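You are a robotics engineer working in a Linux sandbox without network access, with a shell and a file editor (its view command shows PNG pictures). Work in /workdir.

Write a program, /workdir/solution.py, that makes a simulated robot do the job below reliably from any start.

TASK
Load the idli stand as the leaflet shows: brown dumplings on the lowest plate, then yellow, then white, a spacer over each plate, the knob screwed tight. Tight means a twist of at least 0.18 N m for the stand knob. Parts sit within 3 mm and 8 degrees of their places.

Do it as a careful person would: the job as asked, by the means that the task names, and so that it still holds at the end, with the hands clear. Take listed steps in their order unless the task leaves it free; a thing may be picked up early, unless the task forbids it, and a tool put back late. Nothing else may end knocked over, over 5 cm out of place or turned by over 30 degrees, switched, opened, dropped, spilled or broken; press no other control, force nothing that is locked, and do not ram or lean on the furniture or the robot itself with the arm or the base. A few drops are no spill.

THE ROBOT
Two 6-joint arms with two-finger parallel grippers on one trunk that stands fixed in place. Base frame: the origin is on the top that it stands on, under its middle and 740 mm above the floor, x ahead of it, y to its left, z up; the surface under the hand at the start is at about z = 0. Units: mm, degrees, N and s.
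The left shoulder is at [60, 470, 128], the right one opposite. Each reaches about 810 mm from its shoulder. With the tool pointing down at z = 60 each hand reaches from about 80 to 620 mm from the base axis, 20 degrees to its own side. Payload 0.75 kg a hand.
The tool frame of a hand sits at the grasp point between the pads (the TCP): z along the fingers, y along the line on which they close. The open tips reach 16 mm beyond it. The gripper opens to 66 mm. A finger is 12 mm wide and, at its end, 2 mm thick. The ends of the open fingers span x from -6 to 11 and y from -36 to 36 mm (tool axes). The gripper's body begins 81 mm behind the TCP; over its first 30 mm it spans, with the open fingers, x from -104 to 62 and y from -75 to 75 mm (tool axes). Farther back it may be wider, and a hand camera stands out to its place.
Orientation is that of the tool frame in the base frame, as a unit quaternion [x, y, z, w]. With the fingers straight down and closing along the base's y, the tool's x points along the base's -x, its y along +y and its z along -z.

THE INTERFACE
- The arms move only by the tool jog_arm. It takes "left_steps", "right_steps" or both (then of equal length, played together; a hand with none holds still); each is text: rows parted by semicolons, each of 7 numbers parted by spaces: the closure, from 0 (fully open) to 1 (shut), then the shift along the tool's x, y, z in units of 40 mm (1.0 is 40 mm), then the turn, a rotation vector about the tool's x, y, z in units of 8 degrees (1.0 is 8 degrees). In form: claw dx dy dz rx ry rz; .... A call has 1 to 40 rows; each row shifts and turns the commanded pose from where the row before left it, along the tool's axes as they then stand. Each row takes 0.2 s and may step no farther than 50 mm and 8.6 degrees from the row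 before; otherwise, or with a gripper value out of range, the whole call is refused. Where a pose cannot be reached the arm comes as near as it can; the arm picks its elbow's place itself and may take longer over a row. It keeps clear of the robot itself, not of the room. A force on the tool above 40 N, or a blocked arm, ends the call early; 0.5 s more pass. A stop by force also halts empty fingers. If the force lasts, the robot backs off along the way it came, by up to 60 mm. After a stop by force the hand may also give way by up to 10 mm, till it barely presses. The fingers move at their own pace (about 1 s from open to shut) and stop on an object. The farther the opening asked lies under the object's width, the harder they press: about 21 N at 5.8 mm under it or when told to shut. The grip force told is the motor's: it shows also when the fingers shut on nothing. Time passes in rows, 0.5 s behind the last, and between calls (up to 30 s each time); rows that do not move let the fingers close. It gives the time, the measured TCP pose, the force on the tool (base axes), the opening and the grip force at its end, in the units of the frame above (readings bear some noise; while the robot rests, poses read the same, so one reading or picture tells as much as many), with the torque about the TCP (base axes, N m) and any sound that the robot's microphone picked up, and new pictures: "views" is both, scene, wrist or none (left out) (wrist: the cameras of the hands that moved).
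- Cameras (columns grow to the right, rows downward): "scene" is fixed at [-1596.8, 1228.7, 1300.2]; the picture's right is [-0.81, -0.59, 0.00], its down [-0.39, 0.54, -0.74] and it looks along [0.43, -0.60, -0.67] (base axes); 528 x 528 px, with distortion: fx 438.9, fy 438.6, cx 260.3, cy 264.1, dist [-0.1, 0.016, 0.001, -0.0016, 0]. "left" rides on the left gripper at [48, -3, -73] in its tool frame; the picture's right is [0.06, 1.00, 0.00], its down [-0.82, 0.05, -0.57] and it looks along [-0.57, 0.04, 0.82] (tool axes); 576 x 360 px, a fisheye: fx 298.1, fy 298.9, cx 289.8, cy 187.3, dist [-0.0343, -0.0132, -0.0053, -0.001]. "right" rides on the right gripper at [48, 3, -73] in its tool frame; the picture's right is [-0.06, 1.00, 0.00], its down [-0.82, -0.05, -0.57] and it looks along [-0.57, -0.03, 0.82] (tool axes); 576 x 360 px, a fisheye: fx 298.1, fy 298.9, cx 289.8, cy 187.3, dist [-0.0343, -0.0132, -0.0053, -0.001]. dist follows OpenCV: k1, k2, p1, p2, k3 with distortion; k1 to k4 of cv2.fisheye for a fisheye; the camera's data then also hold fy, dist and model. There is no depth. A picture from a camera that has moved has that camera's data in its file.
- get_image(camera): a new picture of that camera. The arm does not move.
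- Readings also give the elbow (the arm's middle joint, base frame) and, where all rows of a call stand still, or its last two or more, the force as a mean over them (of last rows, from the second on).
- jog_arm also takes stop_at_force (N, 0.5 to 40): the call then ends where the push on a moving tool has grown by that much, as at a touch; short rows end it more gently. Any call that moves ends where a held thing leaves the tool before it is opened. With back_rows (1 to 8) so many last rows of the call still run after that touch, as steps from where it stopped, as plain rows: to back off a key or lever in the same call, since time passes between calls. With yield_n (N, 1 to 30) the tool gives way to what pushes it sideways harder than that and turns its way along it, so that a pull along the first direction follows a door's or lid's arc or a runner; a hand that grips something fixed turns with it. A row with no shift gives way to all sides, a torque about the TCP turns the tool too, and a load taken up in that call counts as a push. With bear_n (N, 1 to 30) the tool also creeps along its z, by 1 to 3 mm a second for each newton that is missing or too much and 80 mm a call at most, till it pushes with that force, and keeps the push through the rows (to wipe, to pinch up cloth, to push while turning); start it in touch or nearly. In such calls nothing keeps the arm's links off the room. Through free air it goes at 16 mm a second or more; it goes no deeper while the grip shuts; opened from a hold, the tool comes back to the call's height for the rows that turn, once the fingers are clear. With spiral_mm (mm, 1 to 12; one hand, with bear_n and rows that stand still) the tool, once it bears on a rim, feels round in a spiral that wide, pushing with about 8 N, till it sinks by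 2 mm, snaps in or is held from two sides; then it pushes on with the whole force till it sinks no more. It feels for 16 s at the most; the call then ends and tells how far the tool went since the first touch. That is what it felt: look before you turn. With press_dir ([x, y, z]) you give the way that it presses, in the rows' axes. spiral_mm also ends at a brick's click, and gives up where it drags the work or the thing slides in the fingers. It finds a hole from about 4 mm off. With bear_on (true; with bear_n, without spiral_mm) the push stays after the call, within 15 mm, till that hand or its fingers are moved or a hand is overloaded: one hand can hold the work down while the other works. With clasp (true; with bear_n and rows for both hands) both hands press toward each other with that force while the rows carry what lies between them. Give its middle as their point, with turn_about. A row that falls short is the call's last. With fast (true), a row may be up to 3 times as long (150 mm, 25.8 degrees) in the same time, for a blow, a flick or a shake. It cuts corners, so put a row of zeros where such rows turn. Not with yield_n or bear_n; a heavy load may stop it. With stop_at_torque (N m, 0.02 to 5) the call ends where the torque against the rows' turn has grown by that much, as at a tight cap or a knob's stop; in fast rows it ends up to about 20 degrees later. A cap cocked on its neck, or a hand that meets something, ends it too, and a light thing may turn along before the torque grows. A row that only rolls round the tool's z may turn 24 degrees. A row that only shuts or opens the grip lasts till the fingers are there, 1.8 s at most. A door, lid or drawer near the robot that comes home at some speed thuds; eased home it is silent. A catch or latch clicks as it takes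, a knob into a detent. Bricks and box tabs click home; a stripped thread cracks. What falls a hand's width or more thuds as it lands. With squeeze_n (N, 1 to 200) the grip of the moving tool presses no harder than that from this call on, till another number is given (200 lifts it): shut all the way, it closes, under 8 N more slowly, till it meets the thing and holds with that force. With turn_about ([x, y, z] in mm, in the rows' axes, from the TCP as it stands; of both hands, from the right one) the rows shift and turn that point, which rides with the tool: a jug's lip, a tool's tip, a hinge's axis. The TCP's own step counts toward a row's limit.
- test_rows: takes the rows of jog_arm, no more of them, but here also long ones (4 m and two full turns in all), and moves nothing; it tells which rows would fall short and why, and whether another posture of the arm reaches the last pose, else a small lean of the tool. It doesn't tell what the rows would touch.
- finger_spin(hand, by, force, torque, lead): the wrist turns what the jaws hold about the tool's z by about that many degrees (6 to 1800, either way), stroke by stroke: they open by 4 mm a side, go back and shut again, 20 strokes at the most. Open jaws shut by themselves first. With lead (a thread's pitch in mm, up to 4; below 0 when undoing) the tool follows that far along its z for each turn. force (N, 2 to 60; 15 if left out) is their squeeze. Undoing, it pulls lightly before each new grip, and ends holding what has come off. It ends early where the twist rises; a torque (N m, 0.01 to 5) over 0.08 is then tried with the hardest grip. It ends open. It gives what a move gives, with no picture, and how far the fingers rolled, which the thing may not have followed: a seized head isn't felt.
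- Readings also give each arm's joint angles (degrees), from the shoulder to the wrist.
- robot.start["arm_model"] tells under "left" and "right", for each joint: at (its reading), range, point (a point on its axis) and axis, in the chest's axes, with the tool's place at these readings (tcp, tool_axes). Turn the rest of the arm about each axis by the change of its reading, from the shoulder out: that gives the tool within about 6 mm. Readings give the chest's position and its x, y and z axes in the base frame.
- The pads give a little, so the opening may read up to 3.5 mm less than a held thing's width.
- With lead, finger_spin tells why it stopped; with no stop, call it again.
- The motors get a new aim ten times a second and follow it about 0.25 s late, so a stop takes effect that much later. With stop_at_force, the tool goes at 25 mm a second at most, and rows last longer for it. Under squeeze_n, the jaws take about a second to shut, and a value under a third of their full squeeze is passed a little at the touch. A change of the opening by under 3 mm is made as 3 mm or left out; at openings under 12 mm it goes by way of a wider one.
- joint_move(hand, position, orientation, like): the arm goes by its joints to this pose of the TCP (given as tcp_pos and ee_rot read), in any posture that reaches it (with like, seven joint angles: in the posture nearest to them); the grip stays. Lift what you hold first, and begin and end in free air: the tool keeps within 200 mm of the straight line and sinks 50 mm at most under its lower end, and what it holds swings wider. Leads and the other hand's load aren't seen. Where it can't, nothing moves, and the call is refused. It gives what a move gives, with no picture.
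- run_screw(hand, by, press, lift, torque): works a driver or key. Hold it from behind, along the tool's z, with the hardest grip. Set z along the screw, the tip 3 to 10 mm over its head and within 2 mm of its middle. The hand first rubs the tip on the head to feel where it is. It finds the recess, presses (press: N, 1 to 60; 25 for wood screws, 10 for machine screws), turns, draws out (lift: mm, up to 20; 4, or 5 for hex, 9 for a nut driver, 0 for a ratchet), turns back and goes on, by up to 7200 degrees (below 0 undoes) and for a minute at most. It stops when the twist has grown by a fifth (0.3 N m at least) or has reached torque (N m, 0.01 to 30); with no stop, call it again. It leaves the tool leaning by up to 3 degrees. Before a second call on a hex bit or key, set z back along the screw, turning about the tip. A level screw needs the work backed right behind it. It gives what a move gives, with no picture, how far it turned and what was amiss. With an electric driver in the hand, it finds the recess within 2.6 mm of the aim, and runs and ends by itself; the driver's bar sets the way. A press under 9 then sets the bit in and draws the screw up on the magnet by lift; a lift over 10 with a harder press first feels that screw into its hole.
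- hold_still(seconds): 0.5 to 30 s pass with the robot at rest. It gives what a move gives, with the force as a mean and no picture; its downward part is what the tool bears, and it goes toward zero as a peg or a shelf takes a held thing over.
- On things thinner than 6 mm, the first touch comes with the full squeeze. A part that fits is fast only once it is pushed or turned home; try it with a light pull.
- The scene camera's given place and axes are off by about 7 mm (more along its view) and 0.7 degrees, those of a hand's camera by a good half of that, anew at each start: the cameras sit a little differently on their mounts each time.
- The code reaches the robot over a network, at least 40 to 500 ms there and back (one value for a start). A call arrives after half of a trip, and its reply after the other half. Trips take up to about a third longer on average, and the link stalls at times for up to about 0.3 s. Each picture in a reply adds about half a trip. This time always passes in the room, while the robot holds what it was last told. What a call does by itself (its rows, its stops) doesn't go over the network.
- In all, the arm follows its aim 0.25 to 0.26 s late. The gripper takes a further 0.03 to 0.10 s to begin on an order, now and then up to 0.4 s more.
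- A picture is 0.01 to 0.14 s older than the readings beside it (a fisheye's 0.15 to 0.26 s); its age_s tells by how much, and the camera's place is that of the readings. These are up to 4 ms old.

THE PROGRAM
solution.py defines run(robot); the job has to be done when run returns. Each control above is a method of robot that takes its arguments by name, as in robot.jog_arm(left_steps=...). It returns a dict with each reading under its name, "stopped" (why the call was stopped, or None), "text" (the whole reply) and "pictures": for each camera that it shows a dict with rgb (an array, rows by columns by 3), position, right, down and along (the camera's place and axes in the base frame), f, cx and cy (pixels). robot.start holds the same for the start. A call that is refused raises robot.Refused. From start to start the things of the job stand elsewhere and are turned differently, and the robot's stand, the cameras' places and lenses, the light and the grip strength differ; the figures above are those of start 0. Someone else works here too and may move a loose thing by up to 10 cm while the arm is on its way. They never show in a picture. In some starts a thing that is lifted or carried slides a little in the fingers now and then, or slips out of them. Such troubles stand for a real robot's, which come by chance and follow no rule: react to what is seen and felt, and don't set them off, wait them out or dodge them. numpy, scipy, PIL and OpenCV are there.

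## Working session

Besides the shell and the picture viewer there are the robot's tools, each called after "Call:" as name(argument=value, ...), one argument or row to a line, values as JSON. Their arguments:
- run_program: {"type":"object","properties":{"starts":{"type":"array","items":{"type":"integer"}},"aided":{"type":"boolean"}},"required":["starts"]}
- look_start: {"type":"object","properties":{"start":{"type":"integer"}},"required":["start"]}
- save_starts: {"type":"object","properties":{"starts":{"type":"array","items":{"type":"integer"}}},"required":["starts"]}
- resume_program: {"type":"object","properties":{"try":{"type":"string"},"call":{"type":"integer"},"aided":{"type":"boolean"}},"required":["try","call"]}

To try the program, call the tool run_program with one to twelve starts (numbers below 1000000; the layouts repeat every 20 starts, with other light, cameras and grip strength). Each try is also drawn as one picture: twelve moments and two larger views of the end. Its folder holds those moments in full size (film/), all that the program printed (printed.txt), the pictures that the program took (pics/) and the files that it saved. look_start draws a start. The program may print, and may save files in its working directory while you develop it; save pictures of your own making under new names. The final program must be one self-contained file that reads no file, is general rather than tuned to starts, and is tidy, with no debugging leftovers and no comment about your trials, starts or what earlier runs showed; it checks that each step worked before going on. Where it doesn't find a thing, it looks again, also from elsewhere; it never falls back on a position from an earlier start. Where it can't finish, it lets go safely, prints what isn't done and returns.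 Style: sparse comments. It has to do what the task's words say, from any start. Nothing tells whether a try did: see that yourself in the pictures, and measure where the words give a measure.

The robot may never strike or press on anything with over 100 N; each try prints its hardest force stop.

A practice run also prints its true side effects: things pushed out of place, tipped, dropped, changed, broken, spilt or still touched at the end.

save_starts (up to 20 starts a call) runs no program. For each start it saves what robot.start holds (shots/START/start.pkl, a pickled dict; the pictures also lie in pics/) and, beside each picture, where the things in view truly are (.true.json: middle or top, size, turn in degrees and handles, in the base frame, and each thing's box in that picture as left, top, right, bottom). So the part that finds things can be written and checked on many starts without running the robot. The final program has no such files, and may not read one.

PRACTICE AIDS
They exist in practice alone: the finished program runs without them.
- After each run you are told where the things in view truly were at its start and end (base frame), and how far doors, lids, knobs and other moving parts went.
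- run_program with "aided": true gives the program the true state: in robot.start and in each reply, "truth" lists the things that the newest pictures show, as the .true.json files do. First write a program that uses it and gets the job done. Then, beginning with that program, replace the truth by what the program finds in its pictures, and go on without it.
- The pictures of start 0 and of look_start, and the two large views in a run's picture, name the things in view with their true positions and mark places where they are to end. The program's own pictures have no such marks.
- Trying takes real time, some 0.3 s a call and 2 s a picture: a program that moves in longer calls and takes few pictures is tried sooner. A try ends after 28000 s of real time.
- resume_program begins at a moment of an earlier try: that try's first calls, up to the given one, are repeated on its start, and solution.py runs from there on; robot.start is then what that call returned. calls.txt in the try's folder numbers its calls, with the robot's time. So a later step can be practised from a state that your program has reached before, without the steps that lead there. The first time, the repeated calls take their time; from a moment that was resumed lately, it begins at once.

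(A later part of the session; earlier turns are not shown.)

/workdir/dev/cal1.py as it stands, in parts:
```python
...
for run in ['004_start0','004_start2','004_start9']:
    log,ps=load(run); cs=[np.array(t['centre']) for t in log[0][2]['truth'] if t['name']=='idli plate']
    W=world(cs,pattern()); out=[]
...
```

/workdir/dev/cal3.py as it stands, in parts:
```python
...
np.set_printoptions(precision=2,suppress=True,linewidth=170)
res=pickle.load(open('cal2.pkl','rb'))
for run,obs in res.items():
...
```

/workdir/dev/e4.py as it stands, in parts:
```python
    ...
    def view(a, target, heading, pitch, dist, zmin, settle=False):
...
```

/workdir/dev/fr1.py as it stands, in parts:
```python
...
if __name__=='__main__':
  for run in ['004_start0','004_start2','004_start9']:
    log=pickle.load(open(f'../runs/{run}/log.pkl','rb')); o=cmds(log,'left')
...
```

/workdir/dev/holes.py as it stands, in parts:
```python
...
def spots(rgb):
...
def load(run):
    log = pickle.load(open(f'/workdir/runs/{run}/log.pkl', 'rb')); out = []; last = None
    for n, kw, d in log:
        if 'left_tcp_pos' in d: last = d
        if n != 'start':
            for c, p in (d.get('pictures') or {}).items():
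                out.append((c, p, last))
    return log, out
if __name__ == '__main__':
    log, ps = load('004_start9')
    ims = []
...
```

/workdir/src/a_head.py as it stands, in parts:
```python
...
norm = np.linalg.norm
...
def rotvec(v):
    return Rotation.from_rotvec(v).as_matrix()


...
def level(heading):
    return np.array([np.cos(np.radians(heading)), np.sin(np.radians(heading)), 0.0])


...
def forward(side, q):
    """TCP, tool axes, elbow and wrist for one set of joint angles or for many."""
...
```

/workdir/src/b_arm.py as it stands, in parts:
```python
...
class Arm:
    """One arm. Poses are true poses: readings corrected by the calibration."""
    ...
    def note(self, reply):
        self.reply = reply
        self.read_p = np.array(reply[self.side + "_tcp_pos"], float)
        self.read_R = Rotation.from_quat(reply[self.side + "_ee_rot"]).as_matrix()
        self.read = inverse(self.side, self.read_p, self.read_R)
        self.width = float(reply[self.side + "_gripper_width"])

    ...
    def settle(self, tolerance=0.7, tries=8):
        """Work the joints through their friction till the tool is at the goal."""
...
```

View /workdir/tmp/m.png

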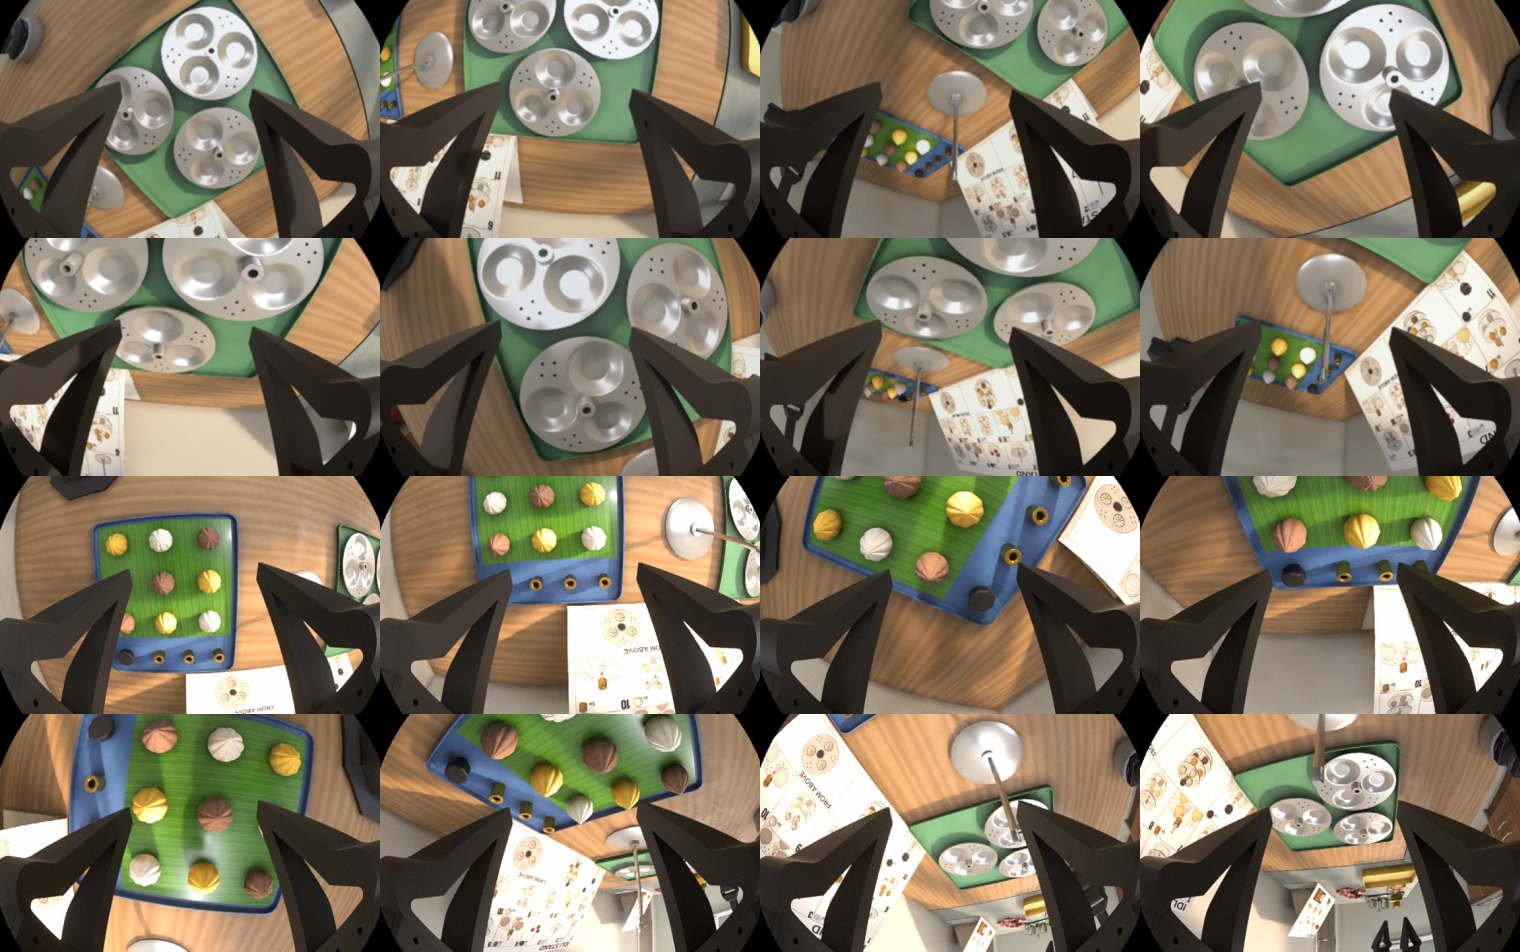

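```bash
cd /workdir
cat > src/c_view.py <<'E'

# ---------------------------------------------------------------- pictures

FINGER = np.array([(x, y, z) for xs, ys, z in [((-5.5, 5.5), (0, 2.5), 16.5), ((-19, 20), (2, 19), -22),
                                                ((-31, 34), (4, 27), -56), ((-25, 30), (5, 27), -70)]
                   for x in xs for y in ys], float)


class View:
    """A hand camera's picture, with the geometry to go between pixels and the base frame."""

    def __init__(self, arm, picture):
        self.arm, self.read, self.width = arm, arm.read, arm.width
        self.focal = np.array([picture["f"], picture["fy"]], float)
        self.middle = np.array([picture["cx"], picture["cy"]], float)
        self.dist = np.array(picture["dist"], float)
        axes = Rotation.from_matrix(np.stack([picture["right"], picture["down"], picture["along"]], 1)).as_matrix()
        self.mount_p = arm.read_R.T @ (np.array(picture["position"], float) - arm.read_p)
        self.mount_R = arm.read_R.T @ axes
        self.image = np.log(np.asarray(picture["rgb"], np.float32)[..., :3] + 16)
        self.update()
        self.clear = self.unhidden()

    def place(self, cal):
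        p, R = forward(self.arm.side, self.read + np.radians(cal[:6]))[:2]
        p = p + cal[12:15]
        return p, R, p + R @ (self.mount_p + cal[6:9]), R @ rotvec(np.radians(cal[9:12])) @ self.mount_R

    def update(self):
        self.tool_p, self.tool_R, self.p, self.R = self.place(self.arm.cal)
        self.centre = self.middle + self.arm.cal[15:17]

    def bend(self, angle):
        a = angle * angle
        return 1 + a * (self.dist[0] + a * (self.dist[1] + a * (self.dist[2] + a * self.dist[3])))

    def lens(self, local):
        r = np.hypot(local[..., 0], local[..., 1]) + 1e-9
        angle = np.minimum(np.arctan2(r, local[..., 2]), 1.5)
        return self.focal * local[..., :2] * (angle * self.bend(angle) / r)[..., None]

    def project(self, points):
        return self.centre + self.lens((np.asarray(points, float) - self.p) @ self.R)

    def rays(self, pixels):
        xy = (np.asarray(pixels, float) - self.centre) / self.focal
        r = angle = norm(xy, axis=-1) + 1e-9
        for _ in range(8):
            angle = r / self.bend(angle)
        return np.concatenate([xy * (np.sin(angle) / r)[..., None], np.cos(angle)[..., None]], -1) @ self.R.T

    def on_level(self, pixels, z):
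        rays = self.rays(pixels)
        return self.p + rays * ((z - self.p[2]) / np.minimum(rays[..., 2:], -0.02))

    def unhidden(self):
        rows, columns = np.indices(self.image.shape[:2])
        clear = (np.hypot(columns - self.middle[0], rows - self.middle[1]) < 288).astype(np.uint8)
        edges = (FINGER[:, None, None] + np.linspace(0, 1, 5)[:, None] * (FINGER - FINGER[:, None])[:, :, None]).reshape(-1, 3)
        for sign in (1, -1):
            points = (edges + [0, self.width / 2, 0]) * [1, sign, 1] @ self.tool_R.T + self.tool_p
            cv2.fillConvexPoly(clear, cv2.convexHull(self.project(points).astype(np.int32)), 0)
        return cv2.erode(clear, np.ones((7, 7), np.uint8), borderValue=0).astype(np.float32)

    def sample(self, points, image=None):
        """Log colours at these points, and whether each point is in free view."""
        pixels = self.project(points).astype(np.float32)
        flat = pixels if pixels.ndim == 3 else pixels.reshape(1, -1, 2)
        colour = cv2.remap(self.image if image is None else image, flat, None, cv2.INTER_LINEAR, borderMode=cv2.BORDER_REPLICATE)
        seen = cv2.remap(self.clear, flat, None, cv2.INTER_LINEAR) > 0.99
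        return colour.reshape(pixels.shape[:-1] + (-1,)), seen.reshape(pixels.shape[:-1])

E
cat > dev/lib.py <<'E'
import sys, glob, pickle, os
import numpy as np, cv2
np.set_printoptions(precision=2, suppress=True, linewidth=170)
_src = ''.join(open(f).read() for f in sorted(glob.glob('/workdir/src/*.py')))
open('/workdir/tmp/all.py', 'w').write(_src)
def dbg(*a): pass
exec(compile(_src, '/workdir/tmp/all.py', 'exec'))
class FakeRobot:
    def __init__(s, start): s.start = start
def replay(run, cals=None):
    """-> arms, [(call index, View, truth)]"""
    log = pickle.load(open(f'/workdir/runs/{run}/log.pkl', 'rb'))
    arms = {n: Arm(FakeRobot(log[0][2]), n) for n in ('left', 'right')}; out = []; truth = None
    if cals:
        for n in arms: arms[n].cal = cals[n].copy()
    for i, (n, kw, d) in enumerate(log):
        truth = d.get('truth') or truth
        if 'left_tcp_pos' in d:
            for a in arms.values(): a.note(d)
        for c, p in (d.get('pictures') or {}).items():
            if c != 'scene' and n != 'start':
                v = View(arms[c], p); v.rgb = p['rgb']; v.call = i; v.truth = truth; v.pic = p; out.append(v)
    return arms, out, log
def crop(v, P, half, scale, draw=()):
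    c = np.round(v.project(P)).astype(int) if len(P) == 3 else np.array(P, int)
    M = np.array([[scale, 0, (half - c[0] + .5) * scale - .5], [0, scale, (half - c[1] + .5) * scale - .5]], float)
    im = cv2.warpAffine(v.rgb, M, (int(2 * half * scale),) * 2, flags=cv2.INTER_CUBIC)
    for k, pts in enumerate(draw):
        pts = np.atleast_2d(pts); uv = v.project(pts) if pts.shape[1] == 3 else pts
        for u in uv @ M[:, :2].T + M[:, 2]: cv2.circle(im, (int(u[0] * 8), int(u[1] * 8)), 8, [(255, 0, 0), (0, 255, 255), (255, 0, 255), (0, 0, 255)][k % 4], -1, cv2.LINE_AA, 3)
    return im
def mont(ims, cols, name='m', scale=1):
    ims = list(ims)
    while len(ims) % cols: ims.append(np.zeros_like(ims[0]))
    im = np.vstack([np.hstack(ims[i:i + cols]) for i in range(0, len(ims), cols)])
    if scale != 1: im = cv2.resize(im, None, fx=scale, fy=scale, interpolation=cv2.INTER_AREA)
    cv2.imwrite(f'/workdir/tmp/{name}.png', im[:, :, ::-1])
def circ(c, r, n=24):
    a = np.linspace(0, 2 * np.pi, n, endpoint=False); return np.array(c, float) + r * np.c_[np.cos(a), np.sin(a), 0 * a]
E
cd dev; cat > t2.py <<'E'
from lib import *
from holes import spots
res=pickle.load(open('cal2.pkl','rb'))
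CAL={'004_start0':[-0.66,0.15,-0.05,3.02,-0.96,-1.82,-5.14,2.4,-2.72,-0.19,-0.2,-0.07,-4.4,-4.25,-0.47,0,0],'004_start2':[-0.12,0.07,-0.06,0.77,0.02,-1.49,0.77,0.37,0.96,-0.15,-0.28,-0.04,-0.61,-1.38,-0.1,0,0],'004_start9':[0.2,-0.05,0.01,-0.59,1.13,-2.41,0.31,0.36,-2.07,-0.24,-0.51,-0.07,3.49,0.37,-1.28,0,0]}
ims=[]
for run in CAL:
    c=np.array(CAL[run]); c[15:]=1.3,0.4
    arms,vs,log=replay(run,{'left':c,'right':c})
    mx=np.max([v.rgb for v in vs[:8]],0); v=vs[0]
    im=mx.copy(); im[(v.clear-cv2.erode(v.clear,np.ones((3,3))))>0]=(255,0,0); ims.append(im)
    # hub top height
    A=[];b=[]
    for v in vs:
        s=spots(v.rgb); s=s[s[:,3]>0.15]
        for t in log[0][2]['truth']:
            if t['name']=='idli plate':
                P=np.r_[t['centre'][:2],31.]; d=norm(s[:,:2]-v.project(P),axis=1); r=v.rays(s[d.argmin(),:2])
                if d.min()<3 and r[2]<-0.75:
                    q=v.p+r*((31-v.p[2])/r[2])-P; A.append(r[:2]/r[2]); b.append(q[:2])
    A=np.ravel(A); b=np.ravel(b); print(run,'bore z',31-A@b/(A@A),len(A))
    if run=='004_start9':
        st=np.array([319,-24,0.]); out=[]
        for v in sorted(vs,key=lambda v:norm(v.p-st)):
            if v.sample(np.array([st+[0,0,z] for z in (0,184)]))[1].all() and len(out)<2:
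                out.append(crop(v,st+[0,0,10],50,4,[circ(st+[0,0,3],60),circ(st+[0,0,14],10,8)])); out.append(crop(v,st+[0,0,178],25,8,[circ(st+[0,0,170],4,6),circ(st+[0,0,184],3,6)]))
        P=np.array([249,163,16.]); k=0
        for v in sorted(vs,key=lambda v:norm(v.p-P)):
            if v.sample(circ(P,60))[1].all() and k<2:
                W=P+44*level(60); k+=1
                out.append(crop(v,P,100,2,[circ(P,76),circ(W,28),circ(W-[0,0,10],14,12),circ(P+[0,0,15],10,8)]))
        mont(out,4,'m2')
mont(ims,3,scale=0.8)
E
python3 t2.py
```

```text
004_start0 bore z 31.737546310432222 116
004_start2 bore z 31.544069648267975 110
004_start9 bore z 31.391435620288767 120
```

View /workdir/tmp/m.png

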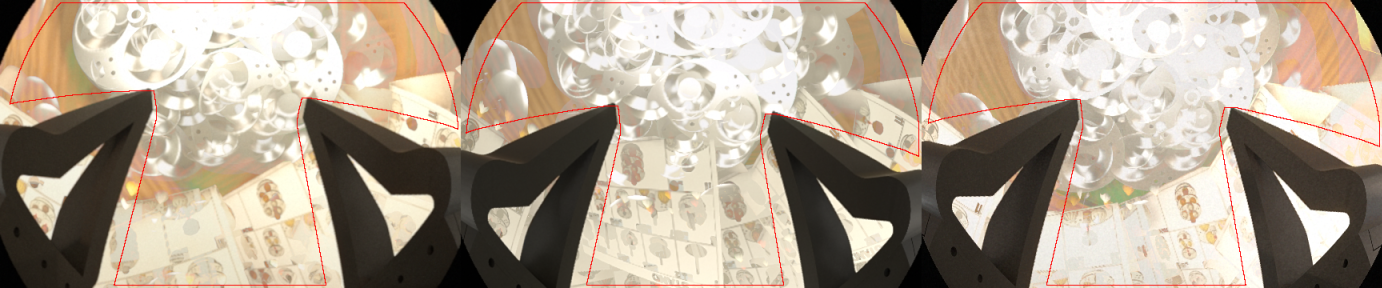

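View /workdir/tmp/m2.png

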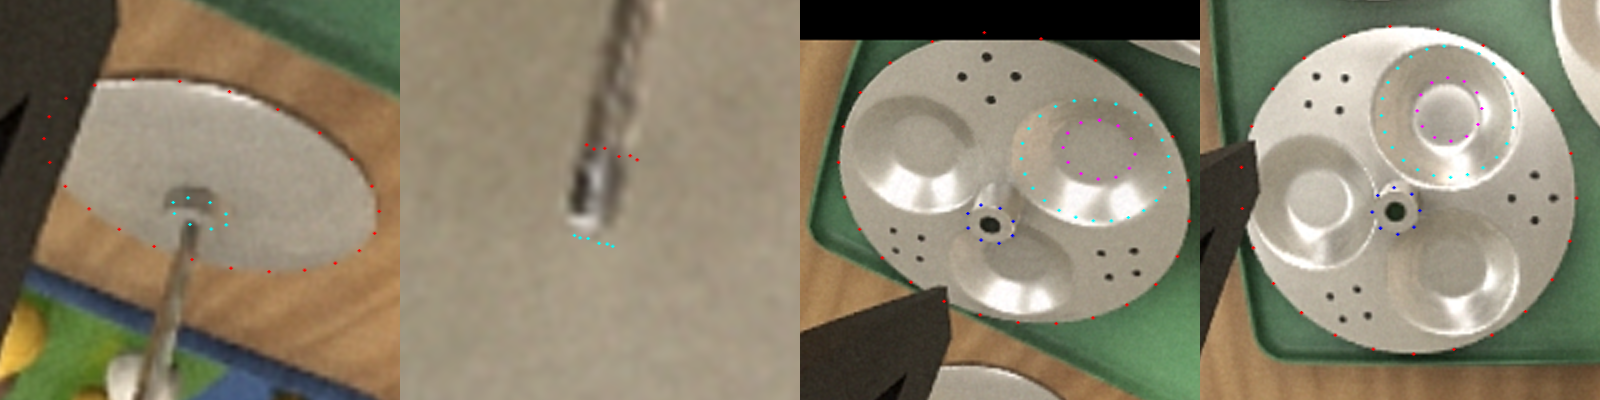

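```bash
cd /workdir && ls -la . src dev runs && cat src/a_head.py src/b_arm.py src/c_view.py
```

```text
.:
total 52
drwxr-xr-x  9 agent agent  4096 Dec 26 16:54 .
drwxr-xr-x 22 root  root   4096 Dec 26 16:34 ..
drwxr-xr-x  2 agent agent  4096 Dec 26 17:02 dev
drwxr-xr-x  2 agent agent  4096 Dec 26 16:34 pics
drwxr-xr-x 17 agent agent  4096 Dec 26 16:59 runs
drwxr-xr-x 22 agent agent  4096 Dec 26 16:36 shots
-rw-r--r--  1 agent agent 10165 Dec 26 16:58 solution.py
drwxr-xr-x  2 agent agent  4096 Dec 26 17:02 src
drwxr-xr-x  3 agent agent  4096 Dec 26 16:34 start0
drwxr-xr-x  2 agent agent  4096 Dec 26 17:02 tmp

dev:
total 576
drwxr-xr-x 2 agent agent   4096 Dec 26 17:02 .
drwxr-xr-x 9 agent agent   4096 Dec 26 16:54 ..
-rw-r--r-- 1 agent agent   4283 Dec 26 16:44 base.py
-rw-r--r-- 1 agent agent 228966 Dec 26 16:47 cal1.pkl
-rw-r--r-- 1 agent agent   1945 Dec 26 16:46 cal1.py
-rw-r--r-- 1 agent agent 276744 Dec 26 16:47 cal2.pkl
-rw-r--r-- 1 agent agent   1282 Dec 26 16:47 cal2.py
-rw-r--r-- 1 agent agent   1878 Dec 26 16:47 cal3.py
-rw-r--r-- 1 agent agent   1216 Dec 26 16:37 e1.py
-rw-r--r-- 1 agent agent    979 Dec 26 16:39 e2.py
-rw-r--r-- 1 agent agent   1146 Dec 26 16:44 e3.py
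-rw-r--r-- 1 agent agent   2274 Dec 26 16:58 e4.py
-rw-r--r-- 1 agent agent    878 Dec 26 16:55 e5.py
-rw-r--r-- 1 agent agent   1178 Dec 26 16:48 fr1.py
-rw-r--r-- 1 agent agent   1768 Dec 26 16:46 holes.py
-rw-r--r-- 1 agent agent   1188 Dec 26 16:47 kin.py
-rw-r--r-- 1 agent agent   2203 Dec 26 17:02 lib.py
-rw-r--r-- 1 agent agent    642 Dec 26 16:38 mont.py
-rw-r--r-- 1 agent agent   1077 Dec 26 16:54 rec.py
-rw-r--r-- 1 agent agent    402 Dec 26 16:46 t1.py
-rw-r--r-- 1 agent agent   1881 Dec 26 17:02 t2.py

runs:
total 68
drwxr-xr-x 17 agent agent 4096 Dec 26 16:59 .
drwxr-xr-x  9 agent agent 4096 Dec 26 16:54 ..
drwxr-xr-x  4 agent agent 4096 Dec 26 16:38 002_start0
drwxr-xr-x  4 agent agent 4096 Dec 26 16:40 003_start0
drwxr-xr-x  4 agent agent 4096 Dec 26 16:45 004_start0
drwxr-xr-x  4 agent agent 4096 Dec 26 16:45 004_start2
drwxr-xr-x  4 agent agent 4096 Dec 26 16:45 004_start9
drwxr-xr-x  4 agent agent 4096 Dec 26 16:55 005_start15
drwxr-xr-x  4 agent agent 4096 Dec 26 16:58 006_start15
drwxr-xr-x  4 agent agent 4096 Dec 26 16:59 007_start1
drwxr-xr-x  4 agent agent 4096 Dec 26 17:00 007_start13
drwxr-xr-x  4 agent agent 4096 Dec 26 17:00 007_start15
drwxr-xr-x  4 agent agent 4096 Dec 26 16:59 007_start18
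drwxr-xr-x  4 agent agent 4096 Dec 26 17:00 007_start3
drwxr-xr-x  4 agent agent 4096 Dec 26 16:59 007_start5
drwxr-xr-x  4 agent agent 4096 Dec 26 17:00 007_start7
drwxr-xr-x  4 agent agent 4096 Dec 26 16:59 007_start8

src:
total 24
drwxr-xr-x 2 agent agent 4096 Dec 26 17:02 .
drwxr-xr-x 9 agent agent 4096 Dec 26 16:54 ..
-rw-r--r-- 1 agent agent 2688 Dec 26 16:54 a_head.py
-rw-r--r-- 1 agent agent 4126 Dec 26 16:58 b_arm.py
-rw-r--r-- 1 agent agent 3676 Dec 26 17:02 c_view.py
"""Load the idli stand: three plates, each with three dumplings and a spacer, then the knob."""
import cv2
import numpy as np
from scipy.optimize import least_squares
from scipy.spatial import cKDTree
from scipy.spatial.transform import Rotation

UP = np.array([0.0, 0.0, 1.0])
norm = np.linalg.norm


class Trouble(Exception):
    """A step could not be done."""


# ---------------------------------------------------------------- kinematics

SHOULDER = {"left": np.array([60.0, 470.0, 128.0]), "right": np.array([60.0, -470.0, 128.0])}
UPPER, FORE, HAND = 305.94, 300.0, 199.8
Q_LOW = np.radians([-150, -75, 17, -100, 18, -165])
Q_HIGH = np.radians([150, 76, 152, 100, 117, 165])
LEVER = np.array([500.0, 500.0, 400.0, 200.0, 200.0, 90.0])


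def turn(axis, angle):
    angle = np.asarray(angle, float)
    i, j = (axis + 1) % 3, (axis + 2) % 3
    R = np.zeros(angle.shape + (3, 3))
    R[..., axis, axis] = 1
    R[..., i, i] = R[..., j, j] = np.cos(angle)
    R[..., j, i] = np.sin(angle)
    R[..., i, j] = -np.sin(angle)
    return R


def rotvec(v):
    return Rotation.from_rotvec(v).as_matrix()


def facing(heading, pitch):
    """Tool axes with level jaws; a positive pitch points the fingers toward the heading."""
    return turn(2, np.radians(heading)) @ turn(1, np.radians(180.0 - pitch))


def level(heading):
    return np.array([np.cos(np.radians(heading)), np.sin(np.radians(heading)), 0.0])


def bearing(v):
    return np.degrees(np.arctan2(v[1], v[0]))


def wrap(angle, period=360.0):
    return (angle + period / 2) % period - period / 2


def forward(side, q):
    """TCP, tool axes, elbow and wrist for one set of joint angles or for many."""
    q = np.asarray(q)
    R = turn(2, q[..., 0]) @ turn(1, q[..., 1])
    elbow = SHOULDER[side] + UPPER * R[..., 2]
    R = R @ turn(1, q[..., 2])
    wrist = elbow + FORE * R[..., 2]
    R = R @ turn(2, q[..., 3]) @ turn(1, q[..., 4]) @ turn(2, q[..., 5])
    return wrist + HAND * R[..., 2], R, elbow, wrist


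def inverse(side, p, R):
    w = np.asarray(p) - HAND * R[..., 2] - SHOULDER[side]
    out = np.hypot(w[..., 0], w[..., 1])
    bend = np.arccos(np.clip((out**2 + w[..., 2]**2 - UPPER**2 - FORE**2) / (2 * UPPER * FORE), -1, 1))
    lean = np.arctan2(out, w[..., 2]) - np.arctan2(FORE * np.sin(bend), UPPER + FORE * np.cos(bend))
    swing = np.arctan2(w[..., 1], w[..., 0])
    M = np.swapaxes(turn(2, swing) @ turn(1, lean + bend), -1, -2) @ R
    return np.stack([swing, lean, bend, np.arctan2(M[..., 1, 2], M[..., 0, 2]),
                     np.arccos(np.clip(M[..., 2, 2], -1, 1)), np.arctan2(M[..., 2, 1], -M[..., 2, 0])], -1)


def in_range(q):
    return np.all((q >= Q_LOW) & (q <= Q_HIGH), -1)


# ---------------------------------------------------------------- arms

FULL_OPEN = 66.1
FRICTION = np.radians([0.22, 0.48, 0.34, 0.15, 0.10, 0.22])


class Arm:
    """One arm. Poses are true poses: readings corrected by the calibration."""

    def __init__(self, robot, side):
        self.robot, self.side = robot, side
        self.cal = np.zeros(17)
        self.closure = 0.0
        self.note(robot.start)
        self.cmd = self.read.copy()
        self.way = np.zeros(6)
        self.goal = self.q

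    def note(self, reply):
        self.reply = reply
        self.read_p = np.array(reply[self.side + "_tcp_pos"], float)
        self.read_R = Rotation.from_quat(reply[self.side + "_ee_rot"]).as_matrix()
        self.read = inverse(self.side, self.read_p, self.read_R)
        self.width = float(reply[self.side + "_gripper_width"])

    @property
    def q(self):
        return self.read + np.radians(self.cal[:6])

    def pose(self, q=None):
        p, R = forward(self.side, self.q if q is None else q)[:2]
        return p + self.cal[12:15], R

    def solve(self, p, R):
        return inverse(self.side, np.asarray(p, float) - self.cal[12:15], R)

    def send(self, commands, **options):
        """Play joint commands as rows of tool steps."""
        for first in range(0, len(commands), 40):
            part = np.vstack([self.cmd, commands[first:first + 40]])
            p, R = forward(self.side, part)[:2]
            back = np.swapaxes(R[:-1], 1, 2)
            shifts = np.einsum("nij,nj->ni", back, np.diff(p, axis=0)) / 40
            turns = Rotation.from_matrix(back @ R[1:]).as_rotvec(degrees=True) / 8
            rows = "; ".join(" ".join("%.5f" % v for v in (self.closure, *s, *t)) for s, t in zip(shifts, turns))
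            self.note(self.robot.jog_arm(**{self.side + "_steps": rows}, **options))
            self.cmd = part[-1]
            if self.reply["stopped"]:
                return False
        return True

    def aim(self, q, way):
        """The command that brings the joints to q when they move in the given directions."""
        command = q - np.radians(self.cal[:6]) + FRICTION * way
        command[..., 2] = np.maximum(command[..., 2], np.radians(8))
        return command

    def follow(self, path, speed=200.0, **options):
        """Run along joint waypoints, easing in and out."""
        path = np.vstack([self.q, path])
        path = np.vstack([path[:1]] + [np.linspace(a, b, 9)[1:] for a, b in zip(path, path[1:])])
        p, R = forward(self.side, path)[:2]
        spin = Rotation.from_matrix(np.swapaxes(R[:-1], 1, 2) @ R[1:]).magnitude()
        length = np.r_[0, np.cumsum(np.maximum(norm(np.diff(p, axis=0), axis=1), 330 * spin) + 1e-6)]
        count = int(np.ceil(length[-1] / (0.2 * speed))) + 2
        pace = np.minimum(np.minimum(np.arange(1, count + 1) / 2, np.arange(count, 0, -1) / 2.5), 1)
        at = np.cumsum(pace) / pace.sum() * length[-1]
        points = np.stack([np.interp(at, length, path[:, j]) for j in range(6)], 1)
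        ways = np.clip(np.diff(np.vstack([path[0], points]), axis=0) * LEVER / 0.05, -1, 1)
        self.goal, self.way = path[-1], ways[-1]
        return self.send(self.aim(points, ways), **options)

    def learn(self, moved, gain):
        """The commanded pose isn't told: infer it from where the joints came to rest."""
        lag = self.read - self.cmd
        self.cmd = self.cmd + gain * np.where(moved, lag + FRICTION * self.way, lag - np.clip(lag, -FRICTION, FRICTION))

    def settle(self, tolerance=0.7, tries=8):
        """Work the joints through their friction till the tool is at the goal."""
        for _ in range(tries):
            (p, R), (goal_p, goal_R) = self.pose(), self.pose(self.goal)
            if norm((p - goal_p) * [1, 1, 0.6]) < tolerance and norm(R - goal_R) < 0.02:
                return True
            error = self.goal - self.q
            active = np.abs(error) * LEVER > 0.5 * tolerance
            self.way = np.where(active, np.sign(error), 0)
            self.send(self.aim(self.goal, self.way)[None])
            self.learn(active, 0.45)
        return False


# ---------------------------------------------------------------- pictures

FINGER = np.array([(x, y, z) for xs, ys, z in [((-5.5, 5.5), (0, 2.5), 16.5), ((-19, 20), (2, 19), -22),
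                                                ((-31, 34), (4, 27), -56), ((-25, 30), (5, 27), -70)]
                   for x in xs for y in ys], float)


class View:
    """A hand camera's picture, with the geometry to go between pixels and the base frame."""

    def __init__(self, arm, picture):
        self.arm, self.read, self.width = arm, arm.read, arm.width
        self.focal = np.array([picture["f"], picture["fy"]], float)
        self.middle = np.array([picture["cx"], picture["cy"]], float)
        self.dist = np.array(picture["dist"], float)
        axes = Rotation.from_matrix(np.stack([picture["right"], picture["down"], picture["along"]], 1)).as_matrix()
        self.mount_p = arm.read_R.T @ (np.array(picture["position"], float) - arm.read_p)
        self.mount_R = arm.read_R.T @ axes
        self.image = np.log(np.asarray(picture["rgb"], np.float32)[..., :3] + 16)
        self.update()
        self.clear = self.unhidden()

    def place(self, cal):
        p, R = forward(self.arm.side, self.read + np.radians(cal[:6]))[:2]
        p = p + cal[12:15]
        return p, R, p + R @ (self.mount_p + cal[6:9]), R @ rotvec(np.radians(cal[9:12])) @ self.mount_R

    def update(self):
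        self.tool_p, self.tool_R, self.p, self.R = self.place(self.arm.cal)
        self.centre = self.middle + self.arm.cal[15:17]

    def bend(self, angle):
        a = angle * angle
        return 1 + a * (self.dist[0] + a * (self.dist[1] + a * (self.dist[2] + a * self.dist[3])))

    def lens(self, local):
        r = np.hypot(local[..., 0], local[..., 1]) + 1e-9
        angle = np.minimum(np.arctan2(r, local[..., 2]), 1.5)
        return self.focal * local[..., :2] * (angle * self.bend(angle) / r)[..., None]

    def project(self, points):
        return self.centre + self.lens((np.asarray(points, float) - self.p) @ self.R)

    def rays(self, pixels):
        xy = (np.asarray(pixels, float) - self.centre) / self.focal
        r = angle = norm(xy, axis=-1) + 1e-9
        for _ in range(8):
            angle = r / self.bend(angle)
        return np.concatenate([xy * (np.sin(angle) / r)[..., None], np.cos(angle)[..., None]], -1) @ self.R.T

    def on_level(self, pixels, z):
        rays = self.rays(pixels)
        return self.p + rays * ((z - self.p[2]) / np.minimum(rays[..., 2:], -0.02))

    def unhidden(self):
        rows, columns = np.indices(self.image.shape[:2])
        clear = (np.hypot(columns - self.middle[0], rows - self.middle[1]) < 288).astype(np.uint8)
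        edges = (FINGER[:, None, None] + np.linspace(0, 1, 5)[:, None] * (FINGER - FINGER[:, None])[:, :, None]).reshape(-1, 3)
        for sign in (1, -1):
            points = (edges + [0, self.width / 2, 0]) * [1, sign, 1] @ self.tool_R.T + self.tool_p
            cv2.fillConvexPoly(clear, cv2.convexHull(self.project(points).astype(np.int32)), 0)
        return cv2.erode(clear, np.ones((7, 7), np.uint8), borderValue=0).astype(np.float32)

    def sample(self, points, image=None):
        """Log colours at these points, and whether each point is in free view."""
        pixels = self.project(points).astype(np.float32)
        flat = pixels if pixels.ndim == 3 else pixels.reshape(1, -1, 2)
        colour = cv2.remap(self.image if image is None else image, flat, None, cv2.INTER_LINEAR, borderMode=cv2.BORDER_REPLICATE)
        seen = cv2.remap(self.clear, flat, None, cv2.INTER_LINEAR) > 0.99
        return colour.reshape(pixels.shape[:-1] + (-1,)), seen.reshape(pixels.shape[:-1])
```

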